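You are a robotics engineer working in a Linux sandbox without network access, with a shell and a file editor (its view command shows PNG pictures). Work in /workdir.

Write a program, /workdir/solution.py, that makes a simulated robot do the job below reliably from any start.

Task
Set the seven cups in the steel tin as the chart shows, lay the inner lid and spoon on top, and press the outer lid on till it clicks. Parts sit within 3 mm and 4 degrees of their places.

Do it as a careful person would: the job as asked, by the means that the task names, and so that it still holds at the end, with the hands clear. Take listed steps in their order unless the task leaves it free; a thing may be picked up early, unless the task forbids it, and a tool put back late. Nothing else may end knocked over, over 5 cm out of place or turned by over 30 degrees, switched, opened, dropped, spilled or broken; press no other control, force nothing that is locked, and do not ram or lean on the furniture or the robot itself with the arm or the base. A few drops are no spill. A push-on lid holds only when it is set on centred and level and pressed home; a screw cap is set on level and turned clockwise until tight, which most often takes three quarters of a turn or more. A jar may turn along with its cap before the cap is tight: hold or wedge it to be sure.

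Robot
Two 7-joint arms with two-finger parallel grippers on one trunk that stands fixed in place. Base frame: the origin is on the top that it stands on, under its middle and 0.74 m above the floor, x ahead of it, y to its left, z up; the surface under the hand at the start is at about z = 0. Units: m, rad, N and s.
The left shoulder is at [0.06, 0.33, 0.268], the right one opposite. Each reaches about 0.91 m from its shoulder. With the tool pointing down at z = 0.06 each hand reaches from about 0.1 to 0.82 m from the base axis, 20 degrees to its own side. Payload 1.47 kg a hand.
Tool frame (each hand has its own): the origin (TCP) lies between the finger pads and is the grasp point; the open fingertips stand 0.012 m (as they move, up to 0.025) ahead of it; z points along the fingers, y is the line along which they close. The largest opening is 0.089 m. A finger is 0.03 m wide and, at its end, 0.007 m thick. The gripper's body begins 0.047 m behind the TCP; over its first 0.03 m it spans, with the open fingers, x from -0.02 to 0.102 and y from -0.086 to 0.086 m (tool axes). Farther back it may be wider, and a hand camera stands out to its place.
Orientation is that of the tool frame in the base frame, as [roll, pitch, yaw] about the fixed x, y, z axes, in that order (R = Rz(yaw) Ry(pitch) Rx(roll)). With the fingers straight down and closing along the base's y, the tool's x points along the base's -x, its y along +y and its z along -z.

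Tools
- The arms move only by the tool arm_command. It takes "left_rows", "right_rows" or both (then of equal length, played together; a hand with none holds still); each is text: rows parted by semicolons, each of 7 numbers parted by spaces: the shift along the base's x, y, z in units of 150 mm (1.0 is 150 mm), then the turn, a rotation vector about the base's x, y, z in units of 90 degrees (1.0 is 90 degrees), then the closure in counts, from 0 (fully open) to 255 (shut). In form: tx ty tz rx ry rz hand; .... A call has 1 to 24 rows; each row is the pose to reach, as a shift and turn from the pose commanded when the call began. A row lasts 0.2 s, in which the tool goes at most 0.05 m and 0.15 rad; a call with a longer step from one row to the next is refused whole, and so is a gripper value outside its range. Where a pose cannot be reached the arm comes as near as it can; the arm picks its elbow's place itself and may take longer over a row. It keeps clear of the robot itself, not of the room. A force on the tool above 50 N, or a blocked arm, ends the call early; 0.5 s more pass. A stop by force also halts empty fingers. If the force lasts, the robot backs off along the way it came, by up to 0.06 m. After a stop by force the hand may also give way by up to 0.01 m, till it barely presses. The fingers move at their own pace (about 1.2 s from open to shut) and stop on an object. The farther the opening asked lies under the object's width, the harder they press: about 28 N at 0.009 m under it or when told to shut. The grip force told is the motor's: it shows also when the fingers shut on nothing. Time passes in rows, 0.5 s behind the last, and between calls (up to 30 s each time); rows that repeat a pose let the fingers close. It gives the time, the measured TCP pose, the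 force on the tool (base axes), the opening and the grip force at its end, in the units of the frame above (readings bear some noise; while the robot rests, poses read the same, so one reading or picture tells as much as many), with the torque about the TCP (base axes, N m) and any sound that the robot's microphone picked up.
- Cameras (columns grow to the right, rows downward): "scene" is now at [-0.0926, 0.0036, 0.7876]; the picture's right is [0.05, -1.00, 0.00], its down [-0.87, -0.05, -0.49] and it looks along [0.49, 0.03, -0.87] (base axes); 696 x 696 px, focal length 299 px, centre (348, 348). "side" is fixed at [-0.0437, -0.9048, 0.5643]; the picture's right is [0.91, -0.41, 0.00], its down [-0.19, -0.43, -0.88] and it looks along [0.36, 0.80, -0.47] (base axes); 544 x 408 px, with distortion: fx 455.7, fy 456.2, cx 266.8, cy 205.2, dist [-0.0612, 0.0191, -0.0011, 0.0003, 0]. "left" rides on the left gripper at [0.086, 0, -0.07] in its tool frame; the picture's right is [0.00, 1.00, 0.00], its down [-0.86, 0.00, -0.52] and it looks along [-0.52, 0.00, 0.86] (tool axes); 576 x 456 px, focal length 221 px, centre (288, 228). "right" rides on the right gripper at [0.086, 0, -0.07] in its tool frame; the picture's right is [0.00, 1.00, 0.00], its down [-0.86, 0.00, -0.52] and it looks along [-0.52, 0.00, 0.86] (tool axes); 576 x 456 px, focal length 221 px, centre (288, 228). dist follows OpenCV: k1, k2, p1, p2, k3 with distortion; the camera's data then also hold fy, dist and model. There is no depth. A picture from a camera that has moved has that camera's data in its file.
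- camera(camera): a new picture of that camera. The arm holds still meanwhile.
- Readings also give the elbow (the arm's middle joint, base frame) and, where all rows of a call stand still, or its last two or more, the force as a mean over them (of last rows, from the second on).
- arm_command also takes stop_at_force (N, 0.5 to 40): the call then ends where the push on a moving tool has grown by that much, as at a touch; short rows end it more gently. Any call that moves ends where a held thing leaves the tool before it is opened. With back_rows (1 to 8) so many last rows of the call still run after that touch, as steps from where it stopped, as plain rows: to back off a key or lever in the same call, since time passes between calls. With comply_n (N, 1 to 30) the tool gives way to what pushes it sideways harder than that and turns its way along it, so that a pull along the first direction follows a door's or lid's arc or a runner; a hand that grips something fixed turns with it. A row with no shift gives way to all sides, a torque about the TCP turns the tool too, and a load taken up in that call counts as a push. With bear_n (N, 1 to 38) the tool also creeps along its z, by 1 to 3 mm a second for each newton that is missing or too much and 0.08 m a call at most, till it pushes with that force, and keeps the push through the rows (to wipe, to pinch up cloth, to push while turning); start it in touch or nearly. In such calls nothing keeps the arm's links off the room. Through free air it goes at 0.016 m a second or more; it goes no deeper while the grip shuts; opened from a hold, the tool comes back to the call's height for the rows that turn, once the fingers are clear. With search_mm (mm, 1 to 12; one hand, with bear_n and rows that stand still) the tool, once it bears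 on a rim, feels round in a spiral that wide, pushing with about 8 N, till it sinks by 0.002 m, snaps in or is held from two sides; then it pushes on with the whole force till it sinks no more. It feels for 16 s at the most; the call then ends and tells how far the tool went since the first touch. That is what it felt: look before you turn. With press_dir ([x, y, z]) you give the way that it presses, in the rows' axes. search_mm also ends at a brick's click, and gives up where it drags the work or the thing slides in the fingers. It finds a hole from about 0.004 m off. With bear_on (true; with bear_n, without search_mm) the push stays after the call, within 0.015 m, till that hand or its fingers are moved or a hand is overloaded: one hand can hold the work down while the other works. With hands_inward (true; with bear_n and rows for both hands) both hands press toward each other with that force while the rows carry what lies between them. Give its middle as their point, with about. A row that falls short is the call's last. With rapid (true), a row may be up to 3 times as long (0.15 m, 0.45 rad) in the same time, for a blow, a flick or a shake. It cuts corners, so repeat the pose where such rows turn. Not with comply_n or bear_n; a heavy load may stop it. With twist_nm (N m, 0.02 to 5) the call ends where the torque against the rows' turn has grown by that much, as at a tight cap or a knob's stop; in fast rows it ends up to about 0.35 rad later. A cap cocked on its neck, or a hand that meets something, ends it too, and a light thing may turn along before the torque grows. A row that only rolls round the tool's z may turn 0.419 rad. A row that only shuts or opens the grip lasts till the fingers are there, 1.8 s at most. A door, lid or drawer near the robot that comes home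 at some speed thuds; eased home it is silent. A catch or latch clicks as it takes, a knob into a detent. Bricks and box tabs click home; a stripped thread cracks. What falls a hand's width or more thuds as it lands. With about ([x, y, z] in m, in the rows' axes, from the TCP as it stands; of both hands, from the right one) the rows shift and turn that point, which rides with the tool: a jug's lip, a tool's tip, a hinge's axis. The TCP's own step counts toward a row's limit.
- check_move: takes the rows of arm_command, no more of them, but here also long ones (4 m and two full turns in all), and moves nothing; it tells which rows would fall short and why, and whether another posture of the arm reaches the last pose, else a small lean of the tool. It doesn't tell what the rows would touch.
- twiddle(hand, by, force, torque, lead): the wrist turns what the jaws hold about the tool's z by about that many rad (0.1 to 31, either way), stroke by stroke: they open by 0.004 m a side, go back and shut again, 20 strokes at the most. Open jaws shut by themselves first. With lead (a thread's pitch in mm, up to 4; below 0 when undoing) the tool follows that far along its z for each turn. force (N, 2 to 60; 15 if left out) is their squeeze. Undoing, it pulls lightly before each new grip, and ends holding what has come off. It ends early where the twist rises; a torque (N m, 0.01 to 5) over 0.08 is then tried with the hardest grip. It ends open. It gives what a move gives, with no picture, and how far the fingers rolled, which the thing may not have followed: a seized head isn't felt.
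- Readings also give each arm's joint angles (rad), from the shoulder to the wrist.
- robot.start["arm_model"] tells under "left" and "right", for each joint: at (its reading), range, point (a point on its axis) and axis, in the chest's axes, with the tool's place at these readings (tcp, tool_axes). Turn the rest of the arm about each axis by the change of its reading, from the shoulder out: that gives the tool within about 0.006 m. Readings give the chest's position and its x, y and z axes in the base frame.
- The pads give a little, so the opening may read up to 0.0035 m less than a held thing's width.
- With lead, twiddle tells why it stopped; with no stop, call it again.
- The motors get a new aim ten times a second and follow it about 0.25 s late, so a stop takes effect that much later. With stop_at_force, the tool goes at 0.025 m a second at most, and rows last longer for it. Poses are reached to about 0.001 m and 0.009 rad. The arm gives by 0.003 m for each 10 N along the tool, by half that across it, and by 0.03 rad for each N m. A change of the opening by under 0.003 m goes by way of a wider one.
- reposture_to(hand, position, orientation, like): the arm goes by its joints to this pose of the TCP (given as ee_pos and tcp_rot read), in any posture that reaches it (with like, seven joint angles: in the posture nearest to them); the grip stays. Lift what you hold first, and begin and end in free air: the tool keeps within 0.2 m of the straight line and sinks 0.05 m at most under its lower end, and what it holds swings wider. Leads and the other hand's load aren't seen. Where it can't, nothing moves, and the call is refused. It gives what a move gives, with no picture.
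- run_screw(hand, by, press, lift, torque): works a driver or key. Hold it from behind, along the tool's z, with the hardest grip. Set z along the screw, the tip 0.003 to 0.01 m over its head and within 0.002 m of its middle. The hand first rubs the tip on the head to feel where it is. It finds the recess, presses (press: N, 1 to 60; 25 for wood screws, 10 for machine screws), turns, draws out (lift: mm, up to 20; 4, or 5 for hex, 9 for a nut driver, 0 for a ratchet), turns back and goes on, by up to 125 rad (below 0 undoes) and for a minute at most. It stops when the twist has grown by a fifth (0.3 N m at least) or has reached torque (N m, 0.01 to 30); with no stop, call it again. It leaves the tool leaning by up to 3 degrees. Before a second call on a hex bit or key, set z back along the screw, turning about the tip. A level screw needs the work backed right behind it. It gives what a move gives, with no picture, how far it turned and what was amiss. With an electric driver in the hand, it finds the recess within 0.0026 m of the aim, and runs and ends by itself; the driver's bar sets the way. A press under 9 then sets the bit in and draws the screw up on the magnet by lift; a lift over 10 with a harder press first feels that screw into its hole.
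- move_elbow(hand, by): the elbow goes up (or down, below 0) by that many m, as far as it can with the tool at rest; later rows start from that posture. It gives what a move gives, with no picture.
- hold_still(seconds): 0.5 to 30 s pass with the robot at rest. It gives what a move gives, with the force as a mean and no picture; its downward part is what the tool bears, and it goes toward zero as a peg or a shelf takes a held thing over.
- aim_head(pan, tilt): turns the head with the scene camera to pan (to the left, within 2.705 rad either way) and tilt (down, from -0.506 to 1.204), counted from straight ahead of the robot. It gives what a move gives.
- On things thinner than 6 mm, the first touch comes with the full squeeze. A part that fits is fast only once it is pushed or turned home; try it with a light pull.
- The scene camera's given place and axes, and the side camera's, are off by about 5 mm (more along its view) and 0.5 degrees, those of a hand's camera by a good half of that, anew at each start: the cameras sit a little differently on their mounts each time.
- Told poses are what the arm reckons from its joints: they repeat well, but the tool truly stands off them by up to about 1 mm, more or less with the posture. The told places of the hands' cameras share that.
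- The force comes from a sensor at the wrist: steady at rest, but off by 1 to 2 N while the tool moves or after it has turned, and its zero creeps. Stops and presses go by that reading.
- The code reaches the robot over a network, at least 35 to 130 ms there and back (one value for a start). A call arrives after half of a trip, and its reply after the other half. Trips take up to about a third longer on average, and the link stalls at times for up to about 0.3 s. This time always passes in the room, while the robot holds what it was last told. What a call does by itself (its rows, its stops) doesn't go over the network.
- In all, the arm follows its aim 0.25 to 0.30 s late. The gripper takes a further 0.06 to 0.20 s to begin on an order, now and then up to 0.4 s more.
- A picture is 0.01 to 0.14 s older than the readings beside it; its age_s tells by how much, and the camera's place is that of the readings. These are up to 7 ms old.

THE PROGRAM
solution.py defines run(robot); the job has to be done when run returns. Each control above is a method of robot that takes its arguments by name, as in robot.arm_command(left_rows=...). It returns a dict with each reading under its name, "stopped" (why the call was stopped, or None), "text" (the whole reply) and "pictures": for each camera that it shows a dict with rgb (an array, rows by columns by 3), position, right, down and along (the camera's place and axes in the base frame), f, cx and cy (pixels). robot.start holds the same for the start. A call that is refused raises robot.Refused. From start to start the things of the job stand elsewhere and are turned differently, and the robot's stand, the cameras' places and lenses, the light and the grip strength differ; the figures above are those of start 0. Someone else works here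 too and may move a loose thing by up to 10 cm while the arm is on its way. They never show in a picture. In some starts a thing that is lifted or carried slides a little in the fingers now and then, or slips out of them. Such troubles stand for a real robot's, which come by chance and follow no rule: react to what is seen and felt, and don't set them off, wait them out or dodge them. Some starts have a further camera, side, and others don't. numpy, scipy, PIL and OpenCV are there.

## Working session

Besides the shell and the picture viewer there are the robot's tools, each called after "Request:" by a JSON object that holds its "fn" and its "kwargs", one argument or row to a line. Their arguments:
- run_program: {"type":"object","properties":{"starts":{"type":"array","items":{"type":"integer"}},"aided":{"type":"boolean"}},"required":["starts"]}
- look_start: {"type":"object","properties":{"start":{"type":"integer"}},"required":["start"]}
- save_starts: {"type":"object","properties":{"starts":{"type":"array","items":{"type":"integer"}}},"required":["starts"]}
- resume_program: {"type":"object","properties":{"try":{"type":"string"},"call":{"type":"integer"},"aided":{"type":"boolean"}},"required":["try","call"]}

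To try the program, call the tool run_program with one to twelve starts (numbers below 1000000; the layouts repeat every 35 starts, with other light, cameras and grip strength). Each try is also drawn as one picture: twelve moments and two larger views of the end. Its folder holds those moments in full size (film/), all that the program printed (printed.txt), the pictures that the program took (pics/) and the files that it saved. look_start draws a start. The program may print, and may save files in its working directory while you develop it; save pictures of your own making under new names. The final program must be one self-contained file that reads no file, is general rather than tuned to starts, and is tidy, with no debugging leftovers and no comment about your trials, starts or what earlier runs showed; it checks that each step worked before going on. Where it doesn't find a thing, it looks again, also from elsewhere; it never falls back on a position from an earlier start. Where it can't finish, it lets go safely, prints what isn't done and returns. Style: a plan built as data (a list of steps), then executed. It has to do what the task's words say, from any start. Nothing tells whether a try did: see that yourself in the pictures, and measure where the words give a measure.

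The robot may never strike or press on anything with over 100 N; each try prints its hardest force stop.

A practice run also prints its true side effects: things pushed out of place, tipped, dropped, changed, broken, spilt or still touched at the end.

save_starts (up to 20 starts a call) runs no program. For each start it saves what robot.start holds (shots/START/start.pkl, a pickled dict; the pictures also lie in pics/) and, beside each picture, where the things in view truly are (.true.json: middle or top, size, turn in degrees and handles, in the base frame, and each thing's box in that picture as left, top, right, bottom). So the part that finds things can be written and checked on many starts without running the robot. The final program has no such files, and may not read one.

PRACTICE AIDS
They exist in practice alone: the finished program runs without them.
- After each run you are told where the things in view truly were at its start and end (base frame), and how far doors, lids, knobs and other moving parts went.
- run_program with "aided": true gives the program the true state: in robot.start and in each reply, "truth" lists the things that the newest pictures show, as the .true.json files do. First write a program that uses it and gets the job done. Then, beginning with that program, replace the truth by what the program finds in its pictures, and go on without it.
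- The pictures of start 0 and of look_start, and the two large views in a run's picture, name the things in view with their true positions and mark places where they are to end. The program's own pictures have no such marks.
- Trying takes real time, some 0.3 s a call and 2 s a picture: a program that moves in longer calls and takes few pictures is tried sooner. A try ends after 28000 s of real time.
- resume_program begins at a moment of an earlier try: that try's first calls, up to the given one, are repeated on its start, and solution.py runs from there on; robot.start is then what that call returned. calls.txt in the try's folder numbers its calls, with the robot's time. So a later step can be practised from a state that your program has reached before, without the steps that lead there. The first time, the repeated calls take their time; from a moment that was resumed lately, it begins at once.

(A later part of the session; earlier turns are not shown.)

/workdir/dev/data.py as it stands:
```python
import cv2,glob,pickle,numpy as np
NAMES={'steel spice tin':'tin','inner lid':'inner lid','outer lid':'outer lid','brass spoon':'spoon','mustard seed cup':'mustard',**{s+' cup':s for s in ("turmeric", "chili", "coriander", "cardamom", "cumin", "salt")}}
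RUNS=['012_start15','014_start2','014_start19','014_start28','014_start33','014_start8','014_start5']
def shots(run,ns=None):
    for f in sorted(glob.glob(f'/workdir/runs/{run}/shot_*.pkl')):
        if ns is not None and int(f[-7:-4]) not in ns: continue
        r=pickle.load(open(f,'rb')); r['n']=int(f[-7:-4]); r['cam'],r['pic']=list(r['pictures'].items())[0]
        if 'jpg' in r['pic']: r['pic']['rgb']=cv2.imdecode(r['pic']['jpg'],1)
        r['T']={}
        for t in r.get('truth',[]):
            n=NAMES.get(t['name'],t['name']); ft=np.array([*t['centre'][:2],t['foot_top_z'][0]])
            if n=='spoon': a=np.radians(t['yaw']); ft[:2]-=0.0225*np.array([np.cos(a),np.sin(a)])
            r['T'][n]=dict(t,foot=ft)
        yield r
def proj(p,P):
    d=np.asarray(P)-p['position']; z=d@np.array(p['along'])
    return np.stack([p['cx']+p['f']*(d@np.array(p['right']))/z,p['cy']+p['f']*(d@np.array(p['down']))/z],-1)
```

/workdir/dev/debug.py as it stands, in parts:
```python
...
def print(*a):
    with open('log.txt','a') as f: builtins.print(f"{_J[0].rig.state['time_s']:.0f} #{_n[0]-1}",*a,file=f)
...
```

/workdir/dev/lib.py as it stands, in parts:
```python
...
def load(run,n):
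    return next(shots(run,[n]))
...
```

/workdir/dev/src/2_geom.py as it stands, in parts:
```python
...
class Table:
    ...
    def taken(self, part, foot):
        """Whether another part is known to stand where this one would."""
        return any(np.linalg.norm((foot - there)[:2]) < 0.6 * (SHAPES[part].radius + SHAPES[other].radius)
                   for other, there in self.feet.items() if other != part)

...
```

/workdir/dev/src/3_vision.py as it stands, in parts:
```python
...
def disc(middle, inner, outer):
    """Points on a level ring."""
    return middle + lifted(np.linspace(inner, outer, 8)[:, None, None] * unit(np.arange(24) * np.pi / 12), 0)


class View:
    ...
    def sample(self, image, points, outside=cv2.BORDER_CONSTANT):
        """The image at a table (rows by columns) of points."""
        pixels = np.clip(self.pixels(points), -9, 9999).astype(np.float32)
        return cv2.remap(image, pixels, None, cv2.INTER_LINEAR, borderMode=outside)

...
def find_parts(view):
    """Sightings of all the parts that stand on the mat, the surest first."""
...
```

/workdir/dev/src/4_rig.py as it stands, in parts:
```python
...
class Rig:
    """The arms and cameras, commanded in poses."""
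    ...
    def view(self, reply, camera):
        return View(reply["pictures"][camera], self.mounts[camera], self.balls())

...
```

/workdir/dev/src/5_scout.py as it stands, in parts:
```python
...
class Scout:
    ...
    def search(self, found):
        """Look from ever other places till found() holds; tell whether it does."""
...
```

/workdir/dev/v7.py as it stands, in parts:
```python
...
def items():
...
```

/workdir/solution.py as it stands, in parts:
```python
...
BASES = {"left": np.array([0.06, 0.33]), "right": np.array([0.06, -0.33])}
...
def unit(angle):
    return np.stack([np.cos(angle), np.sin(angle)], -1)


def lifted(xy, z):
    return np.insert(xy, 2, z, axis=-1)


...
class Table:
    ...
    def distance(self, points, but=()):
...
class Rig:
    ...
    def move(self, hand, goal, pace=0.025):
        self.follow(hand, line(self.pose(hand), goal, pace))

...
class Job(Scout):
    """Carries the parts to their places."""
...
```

Request:
{"fn": "run_program", "kwargs": {
  "starts": [1004,1009,232,233,234,235],
  "aided": true
}}

```text
start 1004: the program ran to its end; ended at 633 s after 469 calls; force stops 0; side effects: none; picture: runs/044_start1004/film.png
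truly, at the start (base frame, m): steel spice tin middle [0.237, -0.073, 0.032], turned 115.0 degrees; turmeric cup middle [0.345, -0.474, 0.018], turned -179.0 degrees; chili cup middle [0.201, -0.404, 0.018], turned -134.0 degrees; coriander cup middle [0.197, -0.269, 0.018], turned -92.0 degrees; mustard seed cup middle [0.447, -0.022, 0.018], turned -164.0 degrees; cardamom cup middle [0.424, -0.246, 0.018], turned 109.0 degrees; cumin cup middle [0.388, -0.357, 0.018], turned 2.0 degrees; salt cup middle [0.287, -0.278, 0.018], turned -55.0 degrees; inner lid middle [0.342, 0.437, 0.01], turned -139.0 degrees; brass spoon middle [0.44, 0.164, 0.007], turned 5.0 degrees; outer lid middle [0.286, 0.194, 0.018], turned -178.0 degrees; spice chart middle [0.609, -0.327, 0.133], turned -91.0 degrees; leaflet middle [0.609, 0.055, 0.133], turned -90.0 degrees; steelware carton middle [0.63, 0.445, 0.08], turned -88.0 degrees
truly, at the end (base frame, m): steel spice tin middle [0.237, -0.074, 0.032], turned 115.0 degrees; turmeric cup middle [0.237, -0.074, 0.022], turned -104.0 degrees; chili cup middle [0.296, -0.073, 0.022], turned -102.0 degrees; coriander cup middle [0.267, -0.125, 0.022], turned 21.0 degrees; mustard seed cup middle [0.207, -0.126, 0.022], turned -148.0 degrees; cardamom cup middle [0.177, -0.074, 0.022], turned 96.0 degrees; cumin cup middle [0.208, -0.021, 0.022], turned 129.0 degrees; salt cup middle [0.267, -0.023, 0.022], turned -10.0 degrees; inner lid middle [0.237, -0.074, 0.05], turned 131.0 degrees; brass spoon middle [0.188, -0.074, 0.05], turned -90.0 degrees; outer lid middle [0.237, -0.074, 0.071], turned 141.0 degrees

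start 1009: the program ran to its end; ended at 667 s after 462 calls; force stops 0; side effects: none; picture: runs/044_start1009/film.png
truly, at the start (base frame, m): steel spice tin middle [0.255, 0.071, 0.032], turned -99.0 degrees; turmeric cup middle [0.216, -0.336, 0.018], turned 76.0 degrees; chili cup middle [0.164, -0.124, 0.018], turned 105.0 degrees; coriander cup middle [0.309, -0.118, 0.018], turned 113.0 degrees; mustard seed cup middle [0.44, -0.076, 0.018], turned -43.0 degrees; cardamom cup middle [0.13, -0.22, 0.018], turned -4.0 degrees; cumin cup middle [0.421, -0.223, 0.018], turned 41.0 degrees; salt cup middle [0.291, -0.225, 0.018], turned 69.0 degrees; inner lid middle [0.401, 0.582, 0.01], turned 52.0 degrees; brass spoon middle [0.455, 0.177, 0.007], turned 80.0 degrees; outer lid middle [0.274, 0.326, 0.018], turned -79.0 degrees; steelware carton middle [0.63, 0.545, 0.08], turned -88.0 degrees; leaflet middle [0.613, 0.168, 0.133], turned -89.0 degrees; spice chart middle [0.609, -0.225, 0.133], turned -90.0 degrees
truly, at the end (base frame, m): steel spice tin middle [0.256, 0.071, 0.032], turned -99.0 degrees; turmeric cup middle [0.256, 0.071, 0.022], turned 106.0 degrees; chili cup middle [0.315, 0.072, 0.022], turned 90.0 degrees; coriander cup middle [0.285, 0.02, 0.022], turned -164.0 degrees; mustard seed cup middle [0.227, 0.02, 0.022], turned -117.0 degrees; cardamom cup middle [0.196, 0.072, 0.022], turned 46.0 degrees; cumin cup middle [0.227, 0.123, 0.022], turned 41.0 degrees; salt cup middle [0.285, 0.123, 0.022], turned 33.0 degrees; inner lid middle [0.256, 0.071, 0.05], turned -38.0 degrees; brass spoon middle [0.207, 0.071, 0.05], turned -90.0 degrees; outer lid middle [0.256, 0.071, 0.071], turned -56.0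 degrees

start 232: the program ran to its end; ended at 672 s after 528 calls; force stops 0; side effects: none; picture: runs/044_start232/film.png
truly, at the start (base frame, m): steel spice tin middle [0.221, -0.116, 0.032], turned -93.0 degrees; turmeric cup middle [0.312, -0.381, 0.018], turned -89.0 degrees; chili cup middle [0.413, -0.143, 0.018], turned -175.0 degrees; coriander cup middle [0.391, 0.008, 0.018], turned 61.0 degrees; mustard seed cup middle [0.185, -0.307, 0.018], turned 41.0 degrees; cardamom cup middle [0.352, -0.493, 0.018], turned 51.0 degrees; cumin cup middle [0.375, -0.245, 0.018], turned -82.0 degrees; salt cup middle [0.184, -0.477, 0.018], turned -28.0 degrees; inner lid middle [0.247, 0.372, 0.01], turned -101.0 degrees; brass spoon middle [0.375, 0.168, 0.007], turned 34.0 degrees; outer lid middle [0.215, 0.133, 0.018], turned -86.0 degrees; leaflet middle [0.569, 0.005, 0.133], turned -90.0 degrees; spice chart middle [0.534, -0.395, 0.133], turned -90.0 degrees; steelware carton middle [0.58, 0.395, 0.08], turned -88.0 degrees
truly, at the end (base frame, m): steel spice tin middle [0.221, -0.116, 0.032], turned -93.0 degrees; turmeric cup middle [0.221, -0.116, 0.022], turned -21.0 degrees; chili cup middle [0.282, -0.115, 0.022], turned 140.0 degrees; coriander cup middle [0.252, -0.166, 0.022], turned 136.0 degrees; mustard seed cup middle [0.192, -0.168, 0.022], turned 111.0 degrees; cardamom cup middle [0.161, -0.116, 0.022], turned 82.0 degrees; cumin cup middle [0.191, -0.064, 0.022], turned 2.0 degrees; salt cup middle [0.25, -0.064, 0.022], turned 90.0 degrees; inner lid middle [0.221, -0.117, 0.05], turned -176.0 degrees; brass spoon middle [0.173, -0.116, 0.05], turned -89.0 degrees; outer lid middle [0.221, -0.116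, 0.071], turned -101.0 degrees

start 233: the program ran to its end; ended at 609 s after 456 calls; force stops 0; side effects: none; picture: runs/044_start233/film.png
truly, at the start (base frame, m): steel spice tin middle [0.292, 0.051, 0.032], turned -90.0 degrees; turmeric cup middle [0.098, -0.163, 0.018], turned -20.0 degrees; chili cup middle [0.365, -0.222, 0.018], turned 103.0 degrees; coriander cup middle [0.218, -0.132, 0.018], turned -99.0 degrees; mustard seed cup middle [0.329, -0.132, 0.018], turned -120.0 degrees; cardamom cup middle [0.437, -0.337, 0.018], turned -156.0 degrees; cumin cup middle [0.449, 0.017, 0.018], turned -130.0 degrees; salt cup middle [0.265, -0.253, 0.018], turned -12.0 degrees; inner lid middle [0.221, 0.537, 0.01], turned -161.0 degrees; brass spoon middle [0.417, 0.373, 0.007], turned -38.0 degrees; outer lid middle [0.242, 0.287, 0.018], turned -14.0 degrees; leaflet middle [0.614, 0.157, 0.133], turned -89.0 degrees; steelware carton middle [0.63, 0.545, 0.08], turned -88.0 degrees; spice chart middle [0.612, -0.286, 0.133], turned -90.0 degrees
truly, at the end (base frame, m): steel spice tin middle [0.293, 0.05, 0.032], turned -90.0 degrees; turmeric cup middle [0.293, 0.05, 0.022], turned -73.0 degrees; chili cup middle [0.353, 0.049, 0.022], turned 154.0 degrees; coriander cup middle [0.323, -0.002, 0.022], turned -34.0 degrees; mustard seed cup middle [0.263, -0.002, 0.022], turned 179.0 degrees; cardamom cup middle [0.234, 0.05, 0.022], turned -153.0 degrees; cumin cup middle [0.264, 0.101, 0.022], turned -153.0 degrees; salt cup middle [0.323, 0.101, 0.022], turned -111.0 degrees; inner lid middle [0.294, 0.05, 0.05], turned 94.0 degrees; brass spoon middle [0.245, 0.05, 0.05], turned -90.0 degrees; outer lid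 middle [0.293, 0.05, 0.071], turned -51.0 degrees

start 234: the program ran to its end; ended at 654 s after 499 calls; force stops 0; side effects: none; picture: runs/044_start234/film.png
truly, at the start (base frame, m): steel spice tin middle [0.237, -0.073, 0.032], turned 115.0 degrees; turmeric cup middle [0.345, -0.474, 0.018], turned -179.0 degrees; chili cup middle [0.201, -0.404, 0.018], turned -134.0 degrees; coriander cup middle [0.197, -0.269, 0.018], turned -92.0 degrees; mustard seed cup middle [0.447, -0.022, 0.018], turned -164.0 degrees; cardamom cup middle [0.424, -0.246, 0.018], turned 109.0 degrees; cumin cup middle [0.388, -0.357, 0.018], turned 2.0 degrees; salt cup middle [0.287, -0.278, 0.018], turned -55.0 degrees; inner lid middle [0.342, 0.437, 0.01], turned -139.0 degrees; brass spoon middle [0.44, 0.164, 0.007], turned 5.0 degrees; outer lid middle [0.286, 0.194, 0.018], turned -178.0 degrees; leaflet middle [0.609, 0.055, 0.133], turned -90.0 degrees; spice chart middle [0.609, -0.327, 0.133], turned -91.0 degrees; steelware carton middle [0.63, 0.445, 0.08], turned -88.0 degrees
truly, at the end (base frame, m): steel spice tin middle [0.237, -0.074, 0.032], turned 115.0 degrees; turmeric cup middle [0.237, -0.075, 0.022], turned -104.0 degrees; chili cup middle [0.297, -0.074, 0.022], turned -92.0 degrees; coriander cup middle [0.267, -0.125, 0.022], turned 78.0 degrees; mustard seed cup middle [0.207, -0.124, 0.022], turned -148.0 degrees; cardamom cup middle [0.177, -0.074, 0.022], turned 95.0 degrees; cumin cup middle [0.208, -0.021, 0.022], turned 129.0 degrees; salt cup middle [0.267, -0.023, 0.022], turned -10.0 degrees; inner lid middle [0.238, -0.075, 0.05], turned 131.0 degrees; brass spoon middle [0.189, -0.075, 0.05], turned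 -90.0 degrees; outer lid middle [0.237, -0.074, 0.071], turned 144.0 degrees

start 235: the program ran to its end; ended at 634 s after 495 calls; force stops 0; side effects: none; picture: runs/044_start235/film.png
truly, at the start (base frame, m): steel spice tin middle [0.353, -0.085, 0.032], turned 20.0 degrees; turmeric cup middle [0.39, -0.261, 0.018], turned 146.0 degrees; chili cup middle [0.333, -0.362, 0.018], turned 149.0 degrees; coriander cup middle [0.179, -0.171, 0.018], turned 83.0 degrees; mustard seed cup middle [0.137, -0.051, 0.018], turned -94.0 degrees; cardamom cup middle [0.121, -0.444, 0.018], turned 137.0 degrees; cumin cup middle [0.18, -0.262, 0.018], turned -143.0 degrees; salt cup middle [0.355, -0.468, 0.018], turned -40.0 degrees; inner lid middle [0.311, 0.424, 0.01], turned 76.0 degrees; brass spoon middle [0.468, 0.157, 0.007], turned -68.0 degrees; outer lid middle [0.27, 0.181, 0.018], turned -91.0 degrees; spice chart middle [0.609, -0.325, 0.133], turned -90.0 degrees; leaflet middle [0.61, 0.059, 0.133], turned -91.0 degrees
truly, at the end (base frame, m): steel spice tin middle [0.354, -0.085, 0.032], turned 20.0 degrees; turmeric cup middle [0.354, -0.085, 0.022], turned 138.0 degrees; chili cup middle [0.414, -0.085, 0.022], turned 156.0 degrees; coriander cup middle [0.384, -0.137, 0.022], turned -175.0 degrees; mustard seed cup middle [0.326, -0.137, 0.022], turned -139.0 degrees; cardamom cup middle [0.294, -0.085, 0.022], turned -154.0 degrees; cumin cup middle [0.326, -0.033, 0.022], turned -24.0 degrees; salt cup middle [0.383, -0.033, 0.022], turned 43.0 degrees; inner lid middle [0.354, -0.085, 0.05], turned 0.0 degrees; brass spoon middle [0.305, -0.085, 0.05], turned -90.0 degrees; outer lid middle [0.354, -0.085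, 0.071], turned -106.0 degrees
```

```bash
cd /workdir/dev; python3 brief.py 044 | grep -v "^   {\|real\| survey " | cut -c1-220; ./py fin_eval.py 044
```

```text
== 044_start1004
255 #35   held cumin share 0.57 change [-0.3 -1.1 -3.8] SLID err (array([ 0.3, -1.5, -0.2]), 0)
593 #88   held outer lid share 0.47 change [ 1.2  1.6 -0.5] SLID err (array([-3.1,  0.9,  2.5]), 1)
597 #89   held outer lid share 0.76 change [-0.  -0.3  0. ]  err (array([-2.8,  1.7,  2.3]), 1)
   R t0.2 turm0.0 >R t7.2 R t0.2 chil1.5 R t-0.9 cumi0.6 R t-0.0 must1.5 R t8.7 salt0.7 R t8.2 card0.5 >R t6.6 R t8.4 cori1.0 c.07 c.39 c.63 c.13 c.09 c.2 c.18 L t0.1 inne1.0 L t0.1 spoo0.2 L t5.4 p6 p14 t1.9 p6 p14 p22!
== 044_start1009
   >R t6.9 L t-0.3 turm1.4 L t0.1 chil1.2 L t-0.4 cumi0.8 L t0.0 must1.0 L t8.6 salt0.5 >R t6.6 R t8.5 card0.5 R t8.3 cori0.6 c.22 c.24 c.18 c.6 c.16 c.13 c.07 L t0.0 inne1.4 L t-0.1 spoo1.4 R t2.0 p6 p14 p22!
== 044_start232
108 #14 mount [ 0.8  0.3 -2.2  3.8  1.6  0.4] 0.42 [0.98, 1.02, 1.04, 0.9]
108 #14 mount [ 0.7  0.4 -2.2  4.1  2.   0.6] 0.42 [1.01, 1.02, 1.04, 0.91]
256 #38 lay mustard: the mustard has slipped out
309 #49   measure salt share 0.77 err [ 3.1 -0.4  0. ]
427 #67   measure tin share 0.87 err [2.6 0.9 0. ]
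445 #70   measure cardamom share 0.73 err [ 2.6  1.5 -0. ]
514 #79 MOVED spoon [356.3 155.4   0. ] [403.1 204.4   0. ] 0
514 #79 lay spoon: the spoon does not show where it should
534 #84 lay spoon: the spoon has slipped out
645 #102   held outer lid share 0.65 change [0.2 0.2 0. ]  err (array([ 0.6, -2.6,  1. ]), 0)
   R t0.1 turm0.0 R t-0.5 chil1.7 R t0.1 cumi0.5 >R t40.6 R t-0.3 must0.8 >R t7.1 R t8.1 salt0.7 R t7.9 card0.5 R t8.4 cori1.5 c.07 c.45 c.47 c.35 c.07 c.39 c.45 L t-0.3 inne1.0 L L >L t6.8 L t0.5 spoo1.3 L t1.6 p6 p14 p
== 044_start233
   >R t7.5 L t0.0 turm0.0 L t-0.1 chil1.8 L t-0.6 cumi0.9 L t-0.1 must1.5 L t8.1 salt0.6 R t7.6 card1.1 R t8.4 cori0.6 c.23 c.45 c.27 c.18 c.18 c.1 c.2 L t-0.3 inne1.4 L t-0.5 spoo1.4 >L t6.6 L t2.0 p6 p14 p22!
== 044_start234
212 #27 lay chili: stopped in row 2 (right hand): the held thing left the tool; the commanded pose is now the measured one
421 #62 lay coriander: stopped in row 5 (right hand): the held thing left the tool; the commanded pose is now the measured one
   R t0.1 turm1.4 >R t7.4 R R t0.2 chil1.8 R t-0.3 cumi0.6 R t0.2 must1.3 R t8.5 salt0.9 R t7.5 card0.5 >R >R t7.1 R t8.4 cori0.6 c.34 c.11 c.59 c.66 c.08 c.04 c.21 L t-0.1 inne1.4 L t-0.0 spoo1.0 L t1.8 p6 p14 p22!
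== 044_start235
194 #29 lay cumin: the cumin does not show where it should
   R t0.3 turm0.0 R t-0.2 chil0.5 >R >R t8.0 R t0.1 cumi0.7 R t-0.0 must0.5 R t8.3 salt1.0 >R t7.4 R t8.8 card0.5 >R t7.4 R t8.0 cori0.7 c.16 c.29 c.45 c.6 c.28 c.1 c.12 L t-0.3 inne1.0 L t0.0 spoo0.1 L t1.6 p6 p14 p22!
6 ['turmeric', 'inner lid', 'outer lid', 'spoon', 'chili', 'salt', 'cumin', 'cardamom', 'mustard', 'coriander']
[0.41 0.82 0.   0.65 1.12 0.75 1.33 0.65 1.15 1.   0.41]
```

```bash
cd /workdir; grep -H "MOVED" runs/0[2-4]*/log.txt | python3 -c "
import sys,re,numpy as np,collections
c=collections.Counter()
for l in sys.stdin:
    m=re.search(r'runs/(\S+)/log.txt:(\d+) #\d+ MOVED (.*?) \[(.*?)\] \[(.*?)\] (\S+)',l)
    if not m: continue
    a=np.array(m[4].split(),float);b=np.array(m[5].split(),float)
    d=np.linalg.norm((a-b)[:2])
    if m[3] in('tin',) and d>20: print(m[1],m[2],m[3],round(d))
    if 40<d<105 and abs(a[2]-b[2])<2: c[m[3]]+=1
print(c)
"; cat runs/040_start1009/printed.txt; ls runs/040_start1009; grep -n "" runs/040_start1009/calls.txt | sed -n 40,100p | cut -c1-150
```

```text
Counter({'chili': 20, 'mustard': 17, 'cardamom': 15, 'cumin': 12, 'salt': 9, 'outer lid': 7, 'coriander': 7, 'turmeric': 6, 'inner lid': 2, 'spoon': 1})
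lay turmeric: the tin does not show where it should
lay turmeric: the turmeric does not show where it should
Not done: lay turmeric, lay chili, lay cumin, lay mustard, lay salt, lay cardamom, lay coriander, tidy tin, lay inner lid, lay spoon, close outer lid
calls.txt
film
film.png
pics
printed.txt
solution.py
40:40 73.9 s reposture_to
41:41 74.1 s check_move
42:42 79.5 s arm_command
43:43 83.9 s arm_command
44:44 85.1 s hold_still
45:45 85.2 s camera
46:46 85.4 s check_move
47:47 88.4 s arm_command
48:48 89.5 s hold_still
49:49 89.7 s camera
50:50 89.8 s check_move
51:51 92.9 s arm_command
52:52 94.0 s hold_still
53:53 94.2 s camera
54:54 94.3 s check_move
55:55 97.4 s arm_command
56:56 98.5 s hold_still
57:57 98.8 s camera
58:58 102.5 s hold_still
59:59 102.6 s camera
60:60 104.5 s check_move
61:61 104.7 s check_move
62:62 104.8 s check_move
63:63 105.0 s check_move
64:64 110.4 s arm_command
65:65 112.3 s arm_command
66:66 113.4 s hold_still
67:67 113.5 s camera
68:68 115.3 s arm_command
69:69 116.3 s arm_command
70:70 117.5 s hold_still
71:71 117.6 s camera
72:72 121.1 s arm_command
73:73 123.1 s arm_command
74:74 124.4 s arm_command
75:75 126.0 s arm_command
76:76 126.2 s check_move
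77:77 131.7 s arm_command
78:78 132.8 s arm_command
79:79 137.3 s arm_command
80:80 138.1 s arm_command
81:81 139.2 s arm_command
82:82 141.3 s arm_command
83:83 142.4 s hold_still
84:84 142.6 s camera
85:85 143.7 s check_move
86:86 149.1 s arm_command
87:87 154.6 s arm_command
88:88 159.0 s arm_command
89:89 163.2 s reposture_to
90:90 163.4 s check_move
91:91 163.5 s check_move
92:92 163.7 s check_move
93:93 169.1 s arm_command
94:94 172.2 s arm_command
95:95 173.3 s hold_still
96:96 173.4 s camera
97:97 175.7 s arm_command
98:98 177.7 s arm_command
99:99 178.8 s hold_still
100:100 179.0 s camera
```

```bash
cd /workdir/dev; cat > x7.py <<'E'

# ---- harness: the tin is believed to stand elsewhere (as if it had been moved)
_lift=Job.lift; _hit=set(); _pk=Job.pick; _final=[False]
def _p2(self,part,move): _final[0]=move.spot is None; return _pk(self,part,move)
Job.pick=_p2
def _l(self):
    _lift(self); p=self.load.part
    if _final[0] and p in ('turmeric','mustard','cardamom','inner lid','spoon','outer lid') and p not in _hit:
        _hit.add(p); rng=np.random.default_rng(int(abs(self.table.feet['tin'][0])*1e6))
        if rng.random()<.3 and p!='turmeric': return
        for _ in range(50):
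            d=lifted(rng.uniform(.05,.1)*unit(rng.uniform(0,6.28)),0); new=self.table.feet['tin']+d
            if self.table.distance(new+(0,0,-.05),['tin',p,*self.packed])>.1 and .25<np.linalg.norm(new[:2]-BASES[self.hand])<.6: break
        else: return print('no room to shift')
        for q in ['tin',*self.packed]: self.table.feet[q]=self.table.feet[q]+d
        print('SHIFT with',p,d*1000)
Job.lift=_l
E
cat src/*.py debug.py x7.py > ../solution.py; python3 -m py_compile ../solution.py
```

```text
(no output)
```

Request:
{"fn": "run_program", "kwargs": {
  "starts": [236,237,238,239],
  "aided": true
}}

```text
start 236: the program ran to its end; ended at 786 s after 616 calls; force stops 0; side effects: none; picture: runs/045_start236/film.png
truly, at the start (base frame, m): steel spice tin middle [0.228, -0.014, 0.032], turned 6.0 degrees; turmeric cup middle [0.447, 0.013, 0.018], turned 1.0 degrees; chili cup middle [0.398, -0.142, 0.018], turned -62.0 degrees; coriander cup middle [0.451, -0.253, 0.018], turned 22.0 degrees; mustard seed cup middle [0.232, -0.426, 0.018], turned -157.0 degrees; cardamom cup middle [0.23, -0.223, 0.018], turned -29.0 degrees; cumin cup middle [0.327, -0.245, 0.018], turned -92.0 degrees; salt cup middle [0.365, -0.466, 0.018], turned -77.0 degrees; inner lid middle [0.401, 0.494, 0.01], turned -95.0 degrees; brass spoon middle [0.447, 0.266, 0.007], turned -92.0 degrees; outer lid middle [0.26, 0.237, 0.018], turned 66.0 degrees; leaflet middle [0.604, 0.115, 0.133], turned -94.0 degrees; spice chart middle [0.602, -0.34, 0.133], turned -90.0 degrees; steelware carton middle [0.63, 0.495, 0.08], turned -88.0 degrees
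truly, at the end (base frame, m): steel spice tin middle [0.228, -0.014, 0.032], turned 6.0 degrees; turmeric cup middle [0.228, -0.014, 0.022], turned 86.0 degrees; chili cup middle [0.288, -0.014, 0.022], turned -39.0 degrees; coriander cup middle [0.451, -0.253, 0.018], turned 22.0 degrees; mustard seed cup middle [0.198, -0.066, 0.022], turned -58.0 degrees; cardamom cup middle [0.275, -0.199, 0.018], turned -5.0 degrees; cumin cup middle [0.199, 0.037, 0.022], turned -53.0 degrees; salt cup middle [0.258, 0.037, 0.022], turned -2.0 degrees; inner lid middle [0.401, 0.494, 0.01], turned -95.0 degrees; brass spoon middle [0.447, 0.266, 0.007], turned -92.0 degrees; outer lid middle [0.26, 0.237, 0.018], turned 66.0 degrees

start 237: the program ran to its end; ended at 592 s after 418 calls; force stops 0; side effects: none; picture: runs/045_start237/film.png
truly, at the start (base frame, m): steel spice tin middle [0.243, 0.066, 0.032], turned 180.0 degrees; turmeric cup middle [0.423, -0.145, 0.018], turned -133.0 degrees; chili cup middle [0.34, -0.259, 0.018], turned -77.0 degrees; coriander cup middle [0.157, -0.119, 0.018], turned -29.0 degrees; mustard seed cup middle [0.442, -0.014, 0.018], turned -94.0 degrees; cardamom cup middle [0.217, -0.355, 0.018], turned 95.0 degrees; cumin cup middle [0.446, -0.28, 0.018], turned -58.0 degrees; salt cup middle [0.297, -0.148, 0.018], turned -20.0 degrees; inner lid middle [0.324, 0.535, 0.01], turned 119.0 degrees; brass spoon middle [0.438, 0.089, 0.007], turned 159.0 degrees; outer lid middle [0.342, 0.283, 0.018], turned -83.0 degrees; spice chart middle [0.61, -0.229, 0.133], turned -91.0 degrees; leaflet middle [0.609, 0.155, 0.133], turned -90.0 degrees; steelware carton middle [0.63, 0.545, 0.08], turned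 -88.0 degrees
truly, at the end (base frame, m): steel spice tin middle [0.244, 0.066, 0.032], turned 180.0 degrees; turmeric cup middle [0.245, 0.065, 0.022], turned 175.0 degrees; chili cup middle [0.304, 0.066, 0.022], turned -9.0 degrees; coriander cup middle [0.157, -0.119, 0.018], turned -29.0 degrees; mustard seed cup middle [0.45, -0.005, 0.018], turned -99.0 degrees; cardamom cup middle [0.217, -0.355, 0.018], turned 95.0 degrees; cumin cup middle [0.214, 0.118, 0.022], turned -163.0 degrees; salt cup middle [0.297, -0.148, 0.018], turned -20.0 degrees; inner lid middle [0.324, 0.535, 0.01], turned 119.0 degrees; brass spoon middle [0.438, 0.089, 0.007], turned 159.0 degrees; outer lid middle [0.342, 0.283, 0.018], turned -83.0 degrees

start 238: the program ran to its end; ended at 664 s after 466 calls; force stops 0; side effects: none; picture: runs/045_start238/film.png
truly, at the start (base frame, m): steel spice tin middle [0.14, -0.153, 0.032], turned -89.0 degrees; turmeric cup middle [0.325, -0.217, 0.018], turned -157.0 degrees; chili cup middle [0.424, -0.55, 0.018], turned -52.0 degrees; coriander cup middle [0.426, -0.453, 0.018], turned 75.0 degrees; mustard seed cup middle [0.209, -0.304, 0.018], turned -115.0 degrees; cardamom cup middle [0.335, -0.316, 0.018], turned -157.0 degrees; cumin cup middle [0.249, -0.408, 0.018], turned 70.0 degrees; salt cup middle [0.229, -0.56, 0.018], turned -91.0 degrees; inner lid middle [0.296, 0.34, 0.01], turned -171.0 degrees; brass spoon middle [0.45, 0.168, 0.007], turned 88.0 degrees; outer lid middle [0.213, 0.086, 0.018], turned -64.0 degrees; leaflet middle [0.599, -0.026, 0.133], turned -86.0 degrees; spice chart middle [0.603, -0.441, 0.133], turned -91.0 degrees
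truly, at the end (base frame, m): steel spice tin middle [0.14, -0.153, 0.032], turned -89.0 degrees; turmeric cup middle [0.14, -0.153, 0.022], turned -150.0 degrees; chili cup middle [0.199, -0.152, 0.022], turned -24.0 degrees; coriander cup middle [0.426, -0.453, 0.018], turned 75.0 degrees; mustard seed cup middle [0.301, -0.224, 0.018], turned -23.0 degrees; cardamom cup middle [0.335, -0.316, 0.018], turned -157.0 degrees; cumin cup middle [0.11, -0.102, 0.022], turned 41.0 degrees; salt cup middle [0.229, -0.56, 0.018], turned -91.0 degrees; inner lid middle [0.296, 0.34, 0.01], turned -171.0 degrees; brass spoon middle [0.45, 0.168, 0.007], turned 88.0 degrees; outer lid middle [0.213, 0.086, 0.018], turned -64.0 degrees

start 239: the program ran to its end; ended at 738 s after 565 calls; force stops 0; side effects: none; picture: runs/045_start239/film.png
truly, at the start (base frame, m): steel spice tin middle [0.255, 0.071, 0.032], turned -99.0 degrees; turmeric cup middle [0.215, -0.336, 0.018], turned 76.0 degrees; chili cup middle [0.164, -0.124, 0.018], turned 105.0 degrees; coriander cup middle [0.309, -0.118, 0.018], turned 113.0 degrees; mustard seed cup middle [0.44, -0.076, 0.018], turned -43.0 degrees; cardamom cup middle [0.129, -0.22, 0.018], turned -4.0 degrees; cumin cup middle [0.421, -0.223, 0.018], turned 41.0 degrees; salt cup middle [0.291, -0.225, 0.018], turned 69.0 degrees; inner lid middle [0.402, 0.582, 0.01], turned 52.0 degrees; brass spoon middle [0.455, 0.177, 0.007], turned 79.0 degrees; outer lid middle [0.274, 0.326, 0.018], turned -79.0 degrees; leaflet middle [0.613, 0.167, 0.133], turned -89.0 degrees; spice chart middle [0.609, -0.225, 0.133], turned -90.0 degrees
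truly, at the end (base frame, m): steel spice tin middle [0.255, 0.071, 0.032], turned -99.0 degrees; turmeric cup middle [0.256, 0.07, 0.022], turned 69.0 degrees; chili cup middle [0.315, 0.071, 0.022], turned 172.0 degrees; coriander cup middle [0.309, -0.118, 0.018], turned 113.0 degrees; mustard seed cup middle [0.226, 0.019, 0.022], turned -117.0 degrees; cardamom cup middle [0.225, -0.15, 0.018], turned 107.0 degrees; cumin cup middle [0.226, 0.123, 0.022], turned 41.0 degrees; salt cup middle [0.285, 0.122, 0.022], turned 116.0 degrees; inner lid middle [0.402, 0.582, 0.01], turned 52.0 degrees; brass spoon middle [0.455, 0.177, 0.007], turned 79.0 degrees; outer lid middle [0.274, 0.326, 0.018], turned -79.0 degrees
```

```bash
cd /workdir; for r in runs/045_*; do echo == $r; grep -n -A14 "SHIFT" $r/log.txt | tail -16 | cut -c1-170; cat $r/printed.txt; done
```

```text
== runs/045_start236
22-205 #31   measure turmeric share 1.0 err [-1.3  0.4  0. ]
23-212 #32   held turmeric share 1.29 change [-0.5 -0.6 -0. ]  err (array([-1.6,  1.1,  0. ]), 0)
24-218 #33   held turmeric share 1.5 change [0.5 0.8 0. ]  err (array([0.1, 1.3, 0.2]), 1)
25-218 #33   measure tin share 0.82 err [-0.3  0.5  0. ]
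26-223 #34   held turmeric share 1.46 change [ 0.1 -0.1  0. ]  err (array([-0.4,  1.7, -0. ]), 0)
27-223 #34   measure tin share 1.0 err [-0.5  0.9  0. ]
28-227 #34   touch at -0.1 stopped in row 16 (left hand): the force on the to
29-232 #35   measure tin share 0.97 err [-0.1  0.5  0. ]
--
113:565 #84 SHIFT with cardamom [-39.5  55.2   0. ]
114-568 #85   held cardamom share 1.84 change [-0.2 -0.   0. ]  err (array([-0.7,  0.1,  0.2]), 0)
115-568 #85   measure tin share 0.19 err None
116-568 #85 lay cardamom: the tin does not show where it should
117-581 #87   touch at 7.6 stopped in row 5 (right hand): the force on the to
118-786 #138 Not done: lay cardamom, lay coriander, tidy tin, lay inner lid, lay spoon, close outer lid
119-786 #138 real 922
== runs/045_start237
14-154 #21   touch at 6.6 stopped in row 5 (right hand): the force on the to
15-174 #24 move turmeric left cost 1.1 lean 0.0 
16-185 #25   measure turmeric share 0.94 err [1.7 1.5 0. ]
17-190 #26   measure turmeric share 0.99 err [1.6 1.5 0. ]
18-196 #27   held turmeric share 1.47 change [-0.4 -0.3 -0. ]  err (array([1.6, 1.1, 0. ]), 0)
19-200 #27 lay turmeric: stopped in row 5 (left hand): the held thing left the tool; the commanded pose is now the measured one
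20-205 #29 move turmeric left cost 1.4 lean 0.0 
21-209 #30   measure turmeric share 0.98 err [1.2 1.3 0. ]
22-214 #31   measure turmeric share 0.97 err [1.5 1.1 0. ]
23-220 #32   held turmeric share 1.48 change [-0.2 -0.2 -0. ]  err (array([1.4, 1.4, 0. ]), 0)
24-226 #33   held turmeric share 1.46 change [ 0.3 -0.3  0. ]  err (array([ 1.6,  1.6, -1.1]), 0)
--
64:365 #52 SHIFT with mustard [-85.6 -41.    0. ]
65-366 #52 lay mustard: stopped in row 4 (right hand): the held thing left the tool; the commanded pose is now the measured one
66-592 #102 Not done: lay mustard, lay salt, lay cardamom, lay coriander, tidy tin, lay inner lid, lay spoon, close outer lid
67-592 #102 real 669
== runs/045_start238
17-188 #27   measure turmeric share 0.96 err [0.9 1.1 0. ]
18-195 #28   held turmeric share 1.39 change [ 0.7  0.1 -0. ]  err (array([0.3, 0.6, 0. ]), 0)
19-201 #29   held turmeric share 1.75 change [-1.1 -0.2  0. ]  err (array([-0. ,  1.5, -0.1]), 0)
20-201 #29   measure tin share 0.84 err [-0.1  0.4  0. ]
21-206 #30   held turmeric share 1.44 change [ 0.2 -0.  -0. ]  err (array([0. , 1.1, 0.3]), 1)
22-206 #30   measure tin share 1.16 err [-0.6  0.8  0. ]
23-211 #30   touch at 0.1 stopped in row 16 (left hand): the force on the to
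24-216 #31   measure tin share 1.04 err [-0.2  0.6  0. ]
--
67:426 #53 SHIFT with mustard [ 73.6 -28.4   0. ]
68-431 #54   held mustard share 2.0 change [ 1.  -0.1 -0. ]  err (array([-0.3,  0.6, -0.3]), 0)
69-431 #54   measure tin share 0.13 err None
70-431 #54 lay mustard: the tin does not show where it should
71-446 #56   touch at 6.7 stopped in row 5 (left hand): the force on the too
72-664 #105 Not done: lay mustard, lay salt, lay cardamom, lay coriander, tidy tin, lay inner lid, lay spoon, close outer lid
73-664 #105 real 763
== runs/045_start239
22-216 #29   measure turmeric share 0.97 err [-1.5  0.3  0. ]
23-222 #30   held turmeric share 1.45 change [-0.   0.1  0. ]  err (array([-1.5, -0.5,  0. ]), 0)
24-228 #31   held turmeric share 1.39 change [ 0.   0.3 -0. ]  err (array([-1.8,  0.7, -0.2]), 0)
25-228 #31   measure tin share 0.86 err [-0.7 -0.3  0. ]
26-233 #32   held turmeric share 1.43 change [ 0.1  0.  -0. ]  err (array([-1.1, -0.1,  0.5]), 1)
27-233 #32   measure tin share 1.0 err [-0.9 -0.4  0. ]
28-238 #32   touch at -0.4 stopped in row 16 (left hand): the force on the to
29-243 #33   measure tin share 1.01 err [-0.8 -0.2  0. ]
--
101:509 #73 SHIFT with cardamom [-85.9 -36.1   0. ]
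102-512 #74   held cardamom share 1.24 change [ 0.7 -0.2 -0. ]  err (array([ 0.7, -0.1,  0.1]), 0)
103-512 #74   measure tin share 0.08 err None
104-512 #74 lay cardamom: the tin does not show where it should
105-527 #76   touch at 7.2 stopped in row 5 (right hand): the force on the to
106-738 #127 Not done: lay cardamom, lay coriander, tidy tin, lay inner lid, lay spoon, close outer lid
107-738 #127 real 886
```

```bash
cd /workdir/dev; python3 - <<'E'
p='src/2_geom.py'; s=open(p).read()
s=s.replace('''        """Whether another part is known to stand where this one would."""''','''        """Whether another part is known to stand on the table where this one would."""''')
s=s.replace("for other, there in self.feet.items() if other != part)","for other, there in self.feet.items() if other != part and there[2] < 0.002)")
open(p,'w').write(s)
E
grep -n "def taken" -A4 src/2_geom.py
cat > tinfind.py <<'E'
import glob,pickle,sys,numpy as np,cv2,collections
exec(''.join(open(f).read() for f in sorted(glob.glob('/workdir/dev/src/*.py'))))
from data import NAMES
class R: pass
res=collections.defaultdict(list)
for run in sorted(glob.glob('/workdir/runs/044_*'))+sorted(glob.glob('/workdir/runs/045_*')):
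    for f in sorted(glob.glob(run+'/shot_*.pkl'))[18::2]:
        r=pickle.load(open(f,'rb')); cam,pic=next(iter(r['pictures'].items()))
        pic['rgb']=cv2.imdecode(pic['jpg'],1)
        T={NAMES.get(t['name']):t for t in r['truth']}
        if 'tin' not in T or r['load']: continue
        rob=R(); rob.start=r['state']; rig=Rig(rob); rig.mounts[cam]=r['mount']; v=rig.view(r,cam)
        c=np.array([*T['tin']['centre'][:2],.0623])
        if v.sample(v.open,disc(c,0,.1)).mean()<.9: continue
        S=[s for s in find_parts(v) if np.linalg.norm((s.foot-c)[:2])<.07 and s.part in('tin','inner lid','outer lid')]
        res[cam=='scene',len(r['packed'])].append(S[0].part[0] if S else '-')
for k in sorted(res): print(k,''.join(res[k]))
E
time ./py tinfind.py
```

```text
149:    def taken(self, part, foot):
150-        """Whether another part is known to stand on the table where this one would."""
151-        return any(np.linalg.norm((foot - there)[:2]) < 0.6 * (SHAPES[part].radius + SHAPES[other].radius)
152-                   for other, there in self.feet.items() if other != part and there[2] < 0.002)
153-
(False, 0) --
(False, 1) t
(False, 2) -t
(False, 3) ttttt
(False, 4) tt
(False, 5) tttttt-ttttttt
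(False, 6) tttt
(False, 7) tttttttttt
(False, 8) tt
(False, 9) ttt
(False, 10) ---
(True, 0) tt
(True, 3) ------------------------
(True, 4) -t
(True, 5) ttttttttt-ttttt-tt-tttt
(True, 6) t
(True, 8) t
real	1m13.905s
user	1m14.075s
sys	0m1.607s
```

```bash
cd /workdir/dev; cat src/*.py debug.py x7.py > ../solution.py; python3 -m py_compile ../solution.py
```

```text
(no output)
```

Request:
{"fn": "run_program", "kwargs": {
  "starts": [236,237,238,239],
  "aided": true
}}

```text
start 236: the program ran to its end; ended at 1505 s after 1266 calls; force stops 0; side effects: none; picture: runs/046_start236/film.png
truly, at the start (base frame, m): steel spice tin middle [0.228, -0.014, 0.032], turned 6.0 degrees; turmeric cup middle [0.447, 0.013, 0.018], turned 1.0 degrees; chili cup middle [0.398, -0.142, 0.018], turned -62.0 degrees; coriander cup middle [0.451, -0.253, 0.018], turned 22.0 degrees; mustard seed cup middle [0.232, -0.426, 0.018], turned -157.0 degrees; cardamom cup middle [0.23, -0.223, 0.018], turned -29.0 degrees; cumin cup middle [0.327, -0.245, 0.018], turned -92.0 degrees; salt cup middle [0.365, -0.466, 0.018], turned -77.0 degrees; inner lid middle [0.401, 0.494, 0.01], turned -95.0 degrees; brass spoon middle [0.447, 0.266, 0.007], turned -92.0 degrees; outer lid middle [0.26, 0.237, 0.018], turned 66.0 degrees; leaflet middle [0.604, 0.115, 0.133], turned -94.0 degrees; spice chart middle [0.602, -0.34, 0.133], turned -90.0 degrees; steelware carton middle [0.63, 0.495, 0.08], turned -88.0 degrees
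truly, at the end (base frame, m): steel spice tin middle [0.228, -0.014, 0.032], turned 6.0 degrees; turmeric cup middle [0.228, -0.015, 0.022], turned -94.0 degrees; chili cup middle [0.289, -0.013, 0.022], turned -9.0 degrees; coriander cup middle [0.258, -0.067, 0.022], turned 105.0 degrees; mustard seed cup middle [0.199, -0.068, 0.022], turned -77.0 degrees; cardamom cup middle [0.167, -0.015, 0.022], turned -135.0 degrees; cumin cup middle [0.199, 0.037, 0.022], turned -85.0 degrees; salt cup middle [0.258, 0.037, 0.022], turned 5.0 degrees; inner lid middle [0.228, -0.014, 0.05], turned -128.0 degrees; brass spoon middle [0.181, -0.02, 0.05], turned -86.0 degrees; outer lid middle [0.26, 0.237, 0.018], turned 66.0 degrees

start 237: the program ran to its end; ended at 1098 s after 790 calls; force stops 0; side effects: none; picture: runs/046_start237/film.png
truly, at the start (base frame, m): steel spice tin middle [0.243, 0.066, 0.032], turned 180.0 degrees; turmeric cup middle [0.423, -0.145, 0.018], turned -133.0 degrees; chili cup middle [0.34, -0.259, 0.018], turned -77.0 degrees; coriander cup middle [0.157, -0.119, 0.018], turned -29.0 degrees; mustard seed cup middle [0.442, -0.014, 0.018], turned -94.0 degrees; cardamom cup middle [0.217, -0.355, 0.018], turned 95.0 degrees; cumin cup middle [0.446, -0.28, 0.018], turned -58.0 degrees; salt cup middle [0.297, -0.148, 0.018], turned -20.0 degrees; inner lid middle [0.324, 0.535, 0.01], turned 119.0 degrees; brass spoon middle [0.438, 0.089, 0.007], turned 159.0 degrees; outer lid middle [0.342, 0.283, 0.018], turned -83.0 degrees; spice chart middle [0.61, -0.229, 0.133], turned -91.0 degrees; leaflet middle [0.609, 0.155, 0.133], turned -90.0 degrees; steelware carton middle [0.63, 0.545, 0.08], turned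 -88.0 degrees
truly, at the end (base frame, m): steel spice tin middle [0.243, 0.066, 0.032], turned 180.0 degrees; turmeric cup middle [0.243, 0.065, 0.022], turned 168.0 degrees; chili cup middle [0.304, 0.066, 0.022], turned -9.0 degrees; coriander cup middle [0.274, 0.014, 0.022], turned 23.0 degrees; mustard seed cup middle [0.213, 0.014, 0.022], turned -94.0 degrees; cardamom cup middle [0.184, 0.066, 0.022], turned 74.0 degrees; cumin cup middle [0.214, 0.118, 0.022], turned -162.0 degrees; salt cup middle [0.272, 0.117, 0.022], turned -78.0 degrees; inner lid middle [0.243, 0.066, 0.05], turned 29.0 degrees; brass spoon middle [0.195, 0.066, 0.05], turned -92.0 degrees; outer lid middle [0.342, 0.283, 0.018], turned -83.0 degrees

start 238: the program ran to its end; ended at 1320 s after 998 calls; force stops 0; side effects: none; picture: runs/046_start238/film.png
truly, at the start (base frame, m): steel spice tin middle [0.14, -0.153, 0.032], turned -89.0 degrees; turmeric cup middle [0.325, -0.217, 0.018], turned -157.0 degrees; chili cup middle [0.424, -0.55, 0.018], turned -52.0 degrees; coriander cup middle [0.426, -0.453, 0.018], turned 75.0 degrees; mustard seed cup middle [0.209, -0.304, 0.018], turned -115.0 degrees; cardamom cup middle [0.335, -0.316, 0.018], turned -157.0 degrees; cumin cup middle [0.249, -0.408, 0.018], turned 70.0 degrees; salt cup middle [0.229, -0.56, 0.018], turned -91.0 degrees; inner lid middle [0.296, 0.34, 0.01], turned -171.0 degrees; brass spoon middle [0.45, 0.168, 0.007], turned 88.0 degrees; outer lid middle [0.213, 0.086, 0.018], turned -64.0 degrees; leaflet middle [0.599, -0.026, 0.133], turned -86.0 degrees; spice chart middle [0.603, -0.441, 0.133], turned -91.0 degrees
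truly, at the end (base frame, m): steel spice tin middle [0.14, -0.156, 0.032], turned -90.0 degrees; turmeric cup middle [0.14, -0.156, 0.022], turned -150.0 degrees; chili cup middle [0.199, -0.155, 0.022], turned -19.0 degrees; coriander cup middle [0.17, -0.207, 0.022], turned 121.0 degrees; mustard seed cup middle [0.11, -0.208, 0.022], turned 103.0 degrees; cardamom cup middle [0.081, -0.155, 0.022], turned -65.0 degrees; cumin cup middle [0.11, -0.103, 0.022], turned -35.0 degrees; salt cup middle [0.17, -0.104, 0.022], turned 21.0 degrees; inner lid middle [0.141, -0.157, 0.05], turned 92.0 degrees; brass spoon middle [0.091, -0.155, 0.05], turned -92.0 degrees; outer lid middle [0.14, -0.156, 0.071], turned -65.0 degrees

start 239: the program ran to its end; ended at 1108 s after 827 calls; force stops 0; side effects: none; picture: runs/046_start239/film.png
truly, at the start (base frame, m): steel spice tin middle [0.255, 0.071, 0.032], turned -99.0 degrees; turmeric cup middle [0.215, -0.336, 0.018], turned 76.0 degrees; chili cup middle [0.164, -0.124, 0.018], turned 105.0 degrees; coriander cup middle [0.309, -0.118, 0.018], turned 113.0 degrees; mustard seed cup middle [0.44, -0.076, 0.018], turned -43.0 degrees; cardamom cup middle [0.129, -0.22, 0.018], turned -4.0 degrees; cumin cup middle [0.421, -0.223, 0.018], turned 41.0 degrees; salt cup middle [0.291, -0.225, 0.018], turned 69.0 degrees; inner lid middle [0.402, 0.582, 0.01], turned 52.0 degrees; brass spoon middle [0.455, 0.177, 0.007], turned 79.0 degrees; outer lid middle [0.274, 0.326, 0.018], turned -79.0 degrees; leaflet middle [0.613, 0.167, 0.133], turned -89.0 degrees; spice chart middle [0.609, -0.225, 0.133], turned -90.0 degrees
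truly, at the end (base frame, m): steel spice tin middle [0.256, 0.072, 0.032], turned -98.0 degrees; turmeric cup middle [0.255, 0.072, 0.022], turned 63.0 degrees; chili cup middle [0.316, 0.073, 0.022], turned 11.0 degrees; coriander cup middle [0.286, 0.022, 0.022], turned 112.0 degrees; mustard seed cup middle [0.227, 0.019, 0.022], turned -104.0 degrees; cardamom cup middle [0.196, 0.072, 0.022], turned 174.0 degrees; cumin cup middle [0.225, 0.123, 0.022], turned 41.0 degrees; salt cup middle [0.286, 0.124, 0.022], turned 106.0 degrees; inner lid middle [0.256, 0.074, 0.05], turned -23.0 degrees; brass spoon middle [0.207, 0.072, 0.05], turned -89.0 degrees; outer lid middle [0.256, 0.072, 0.071], turned -53.0 degrees
```

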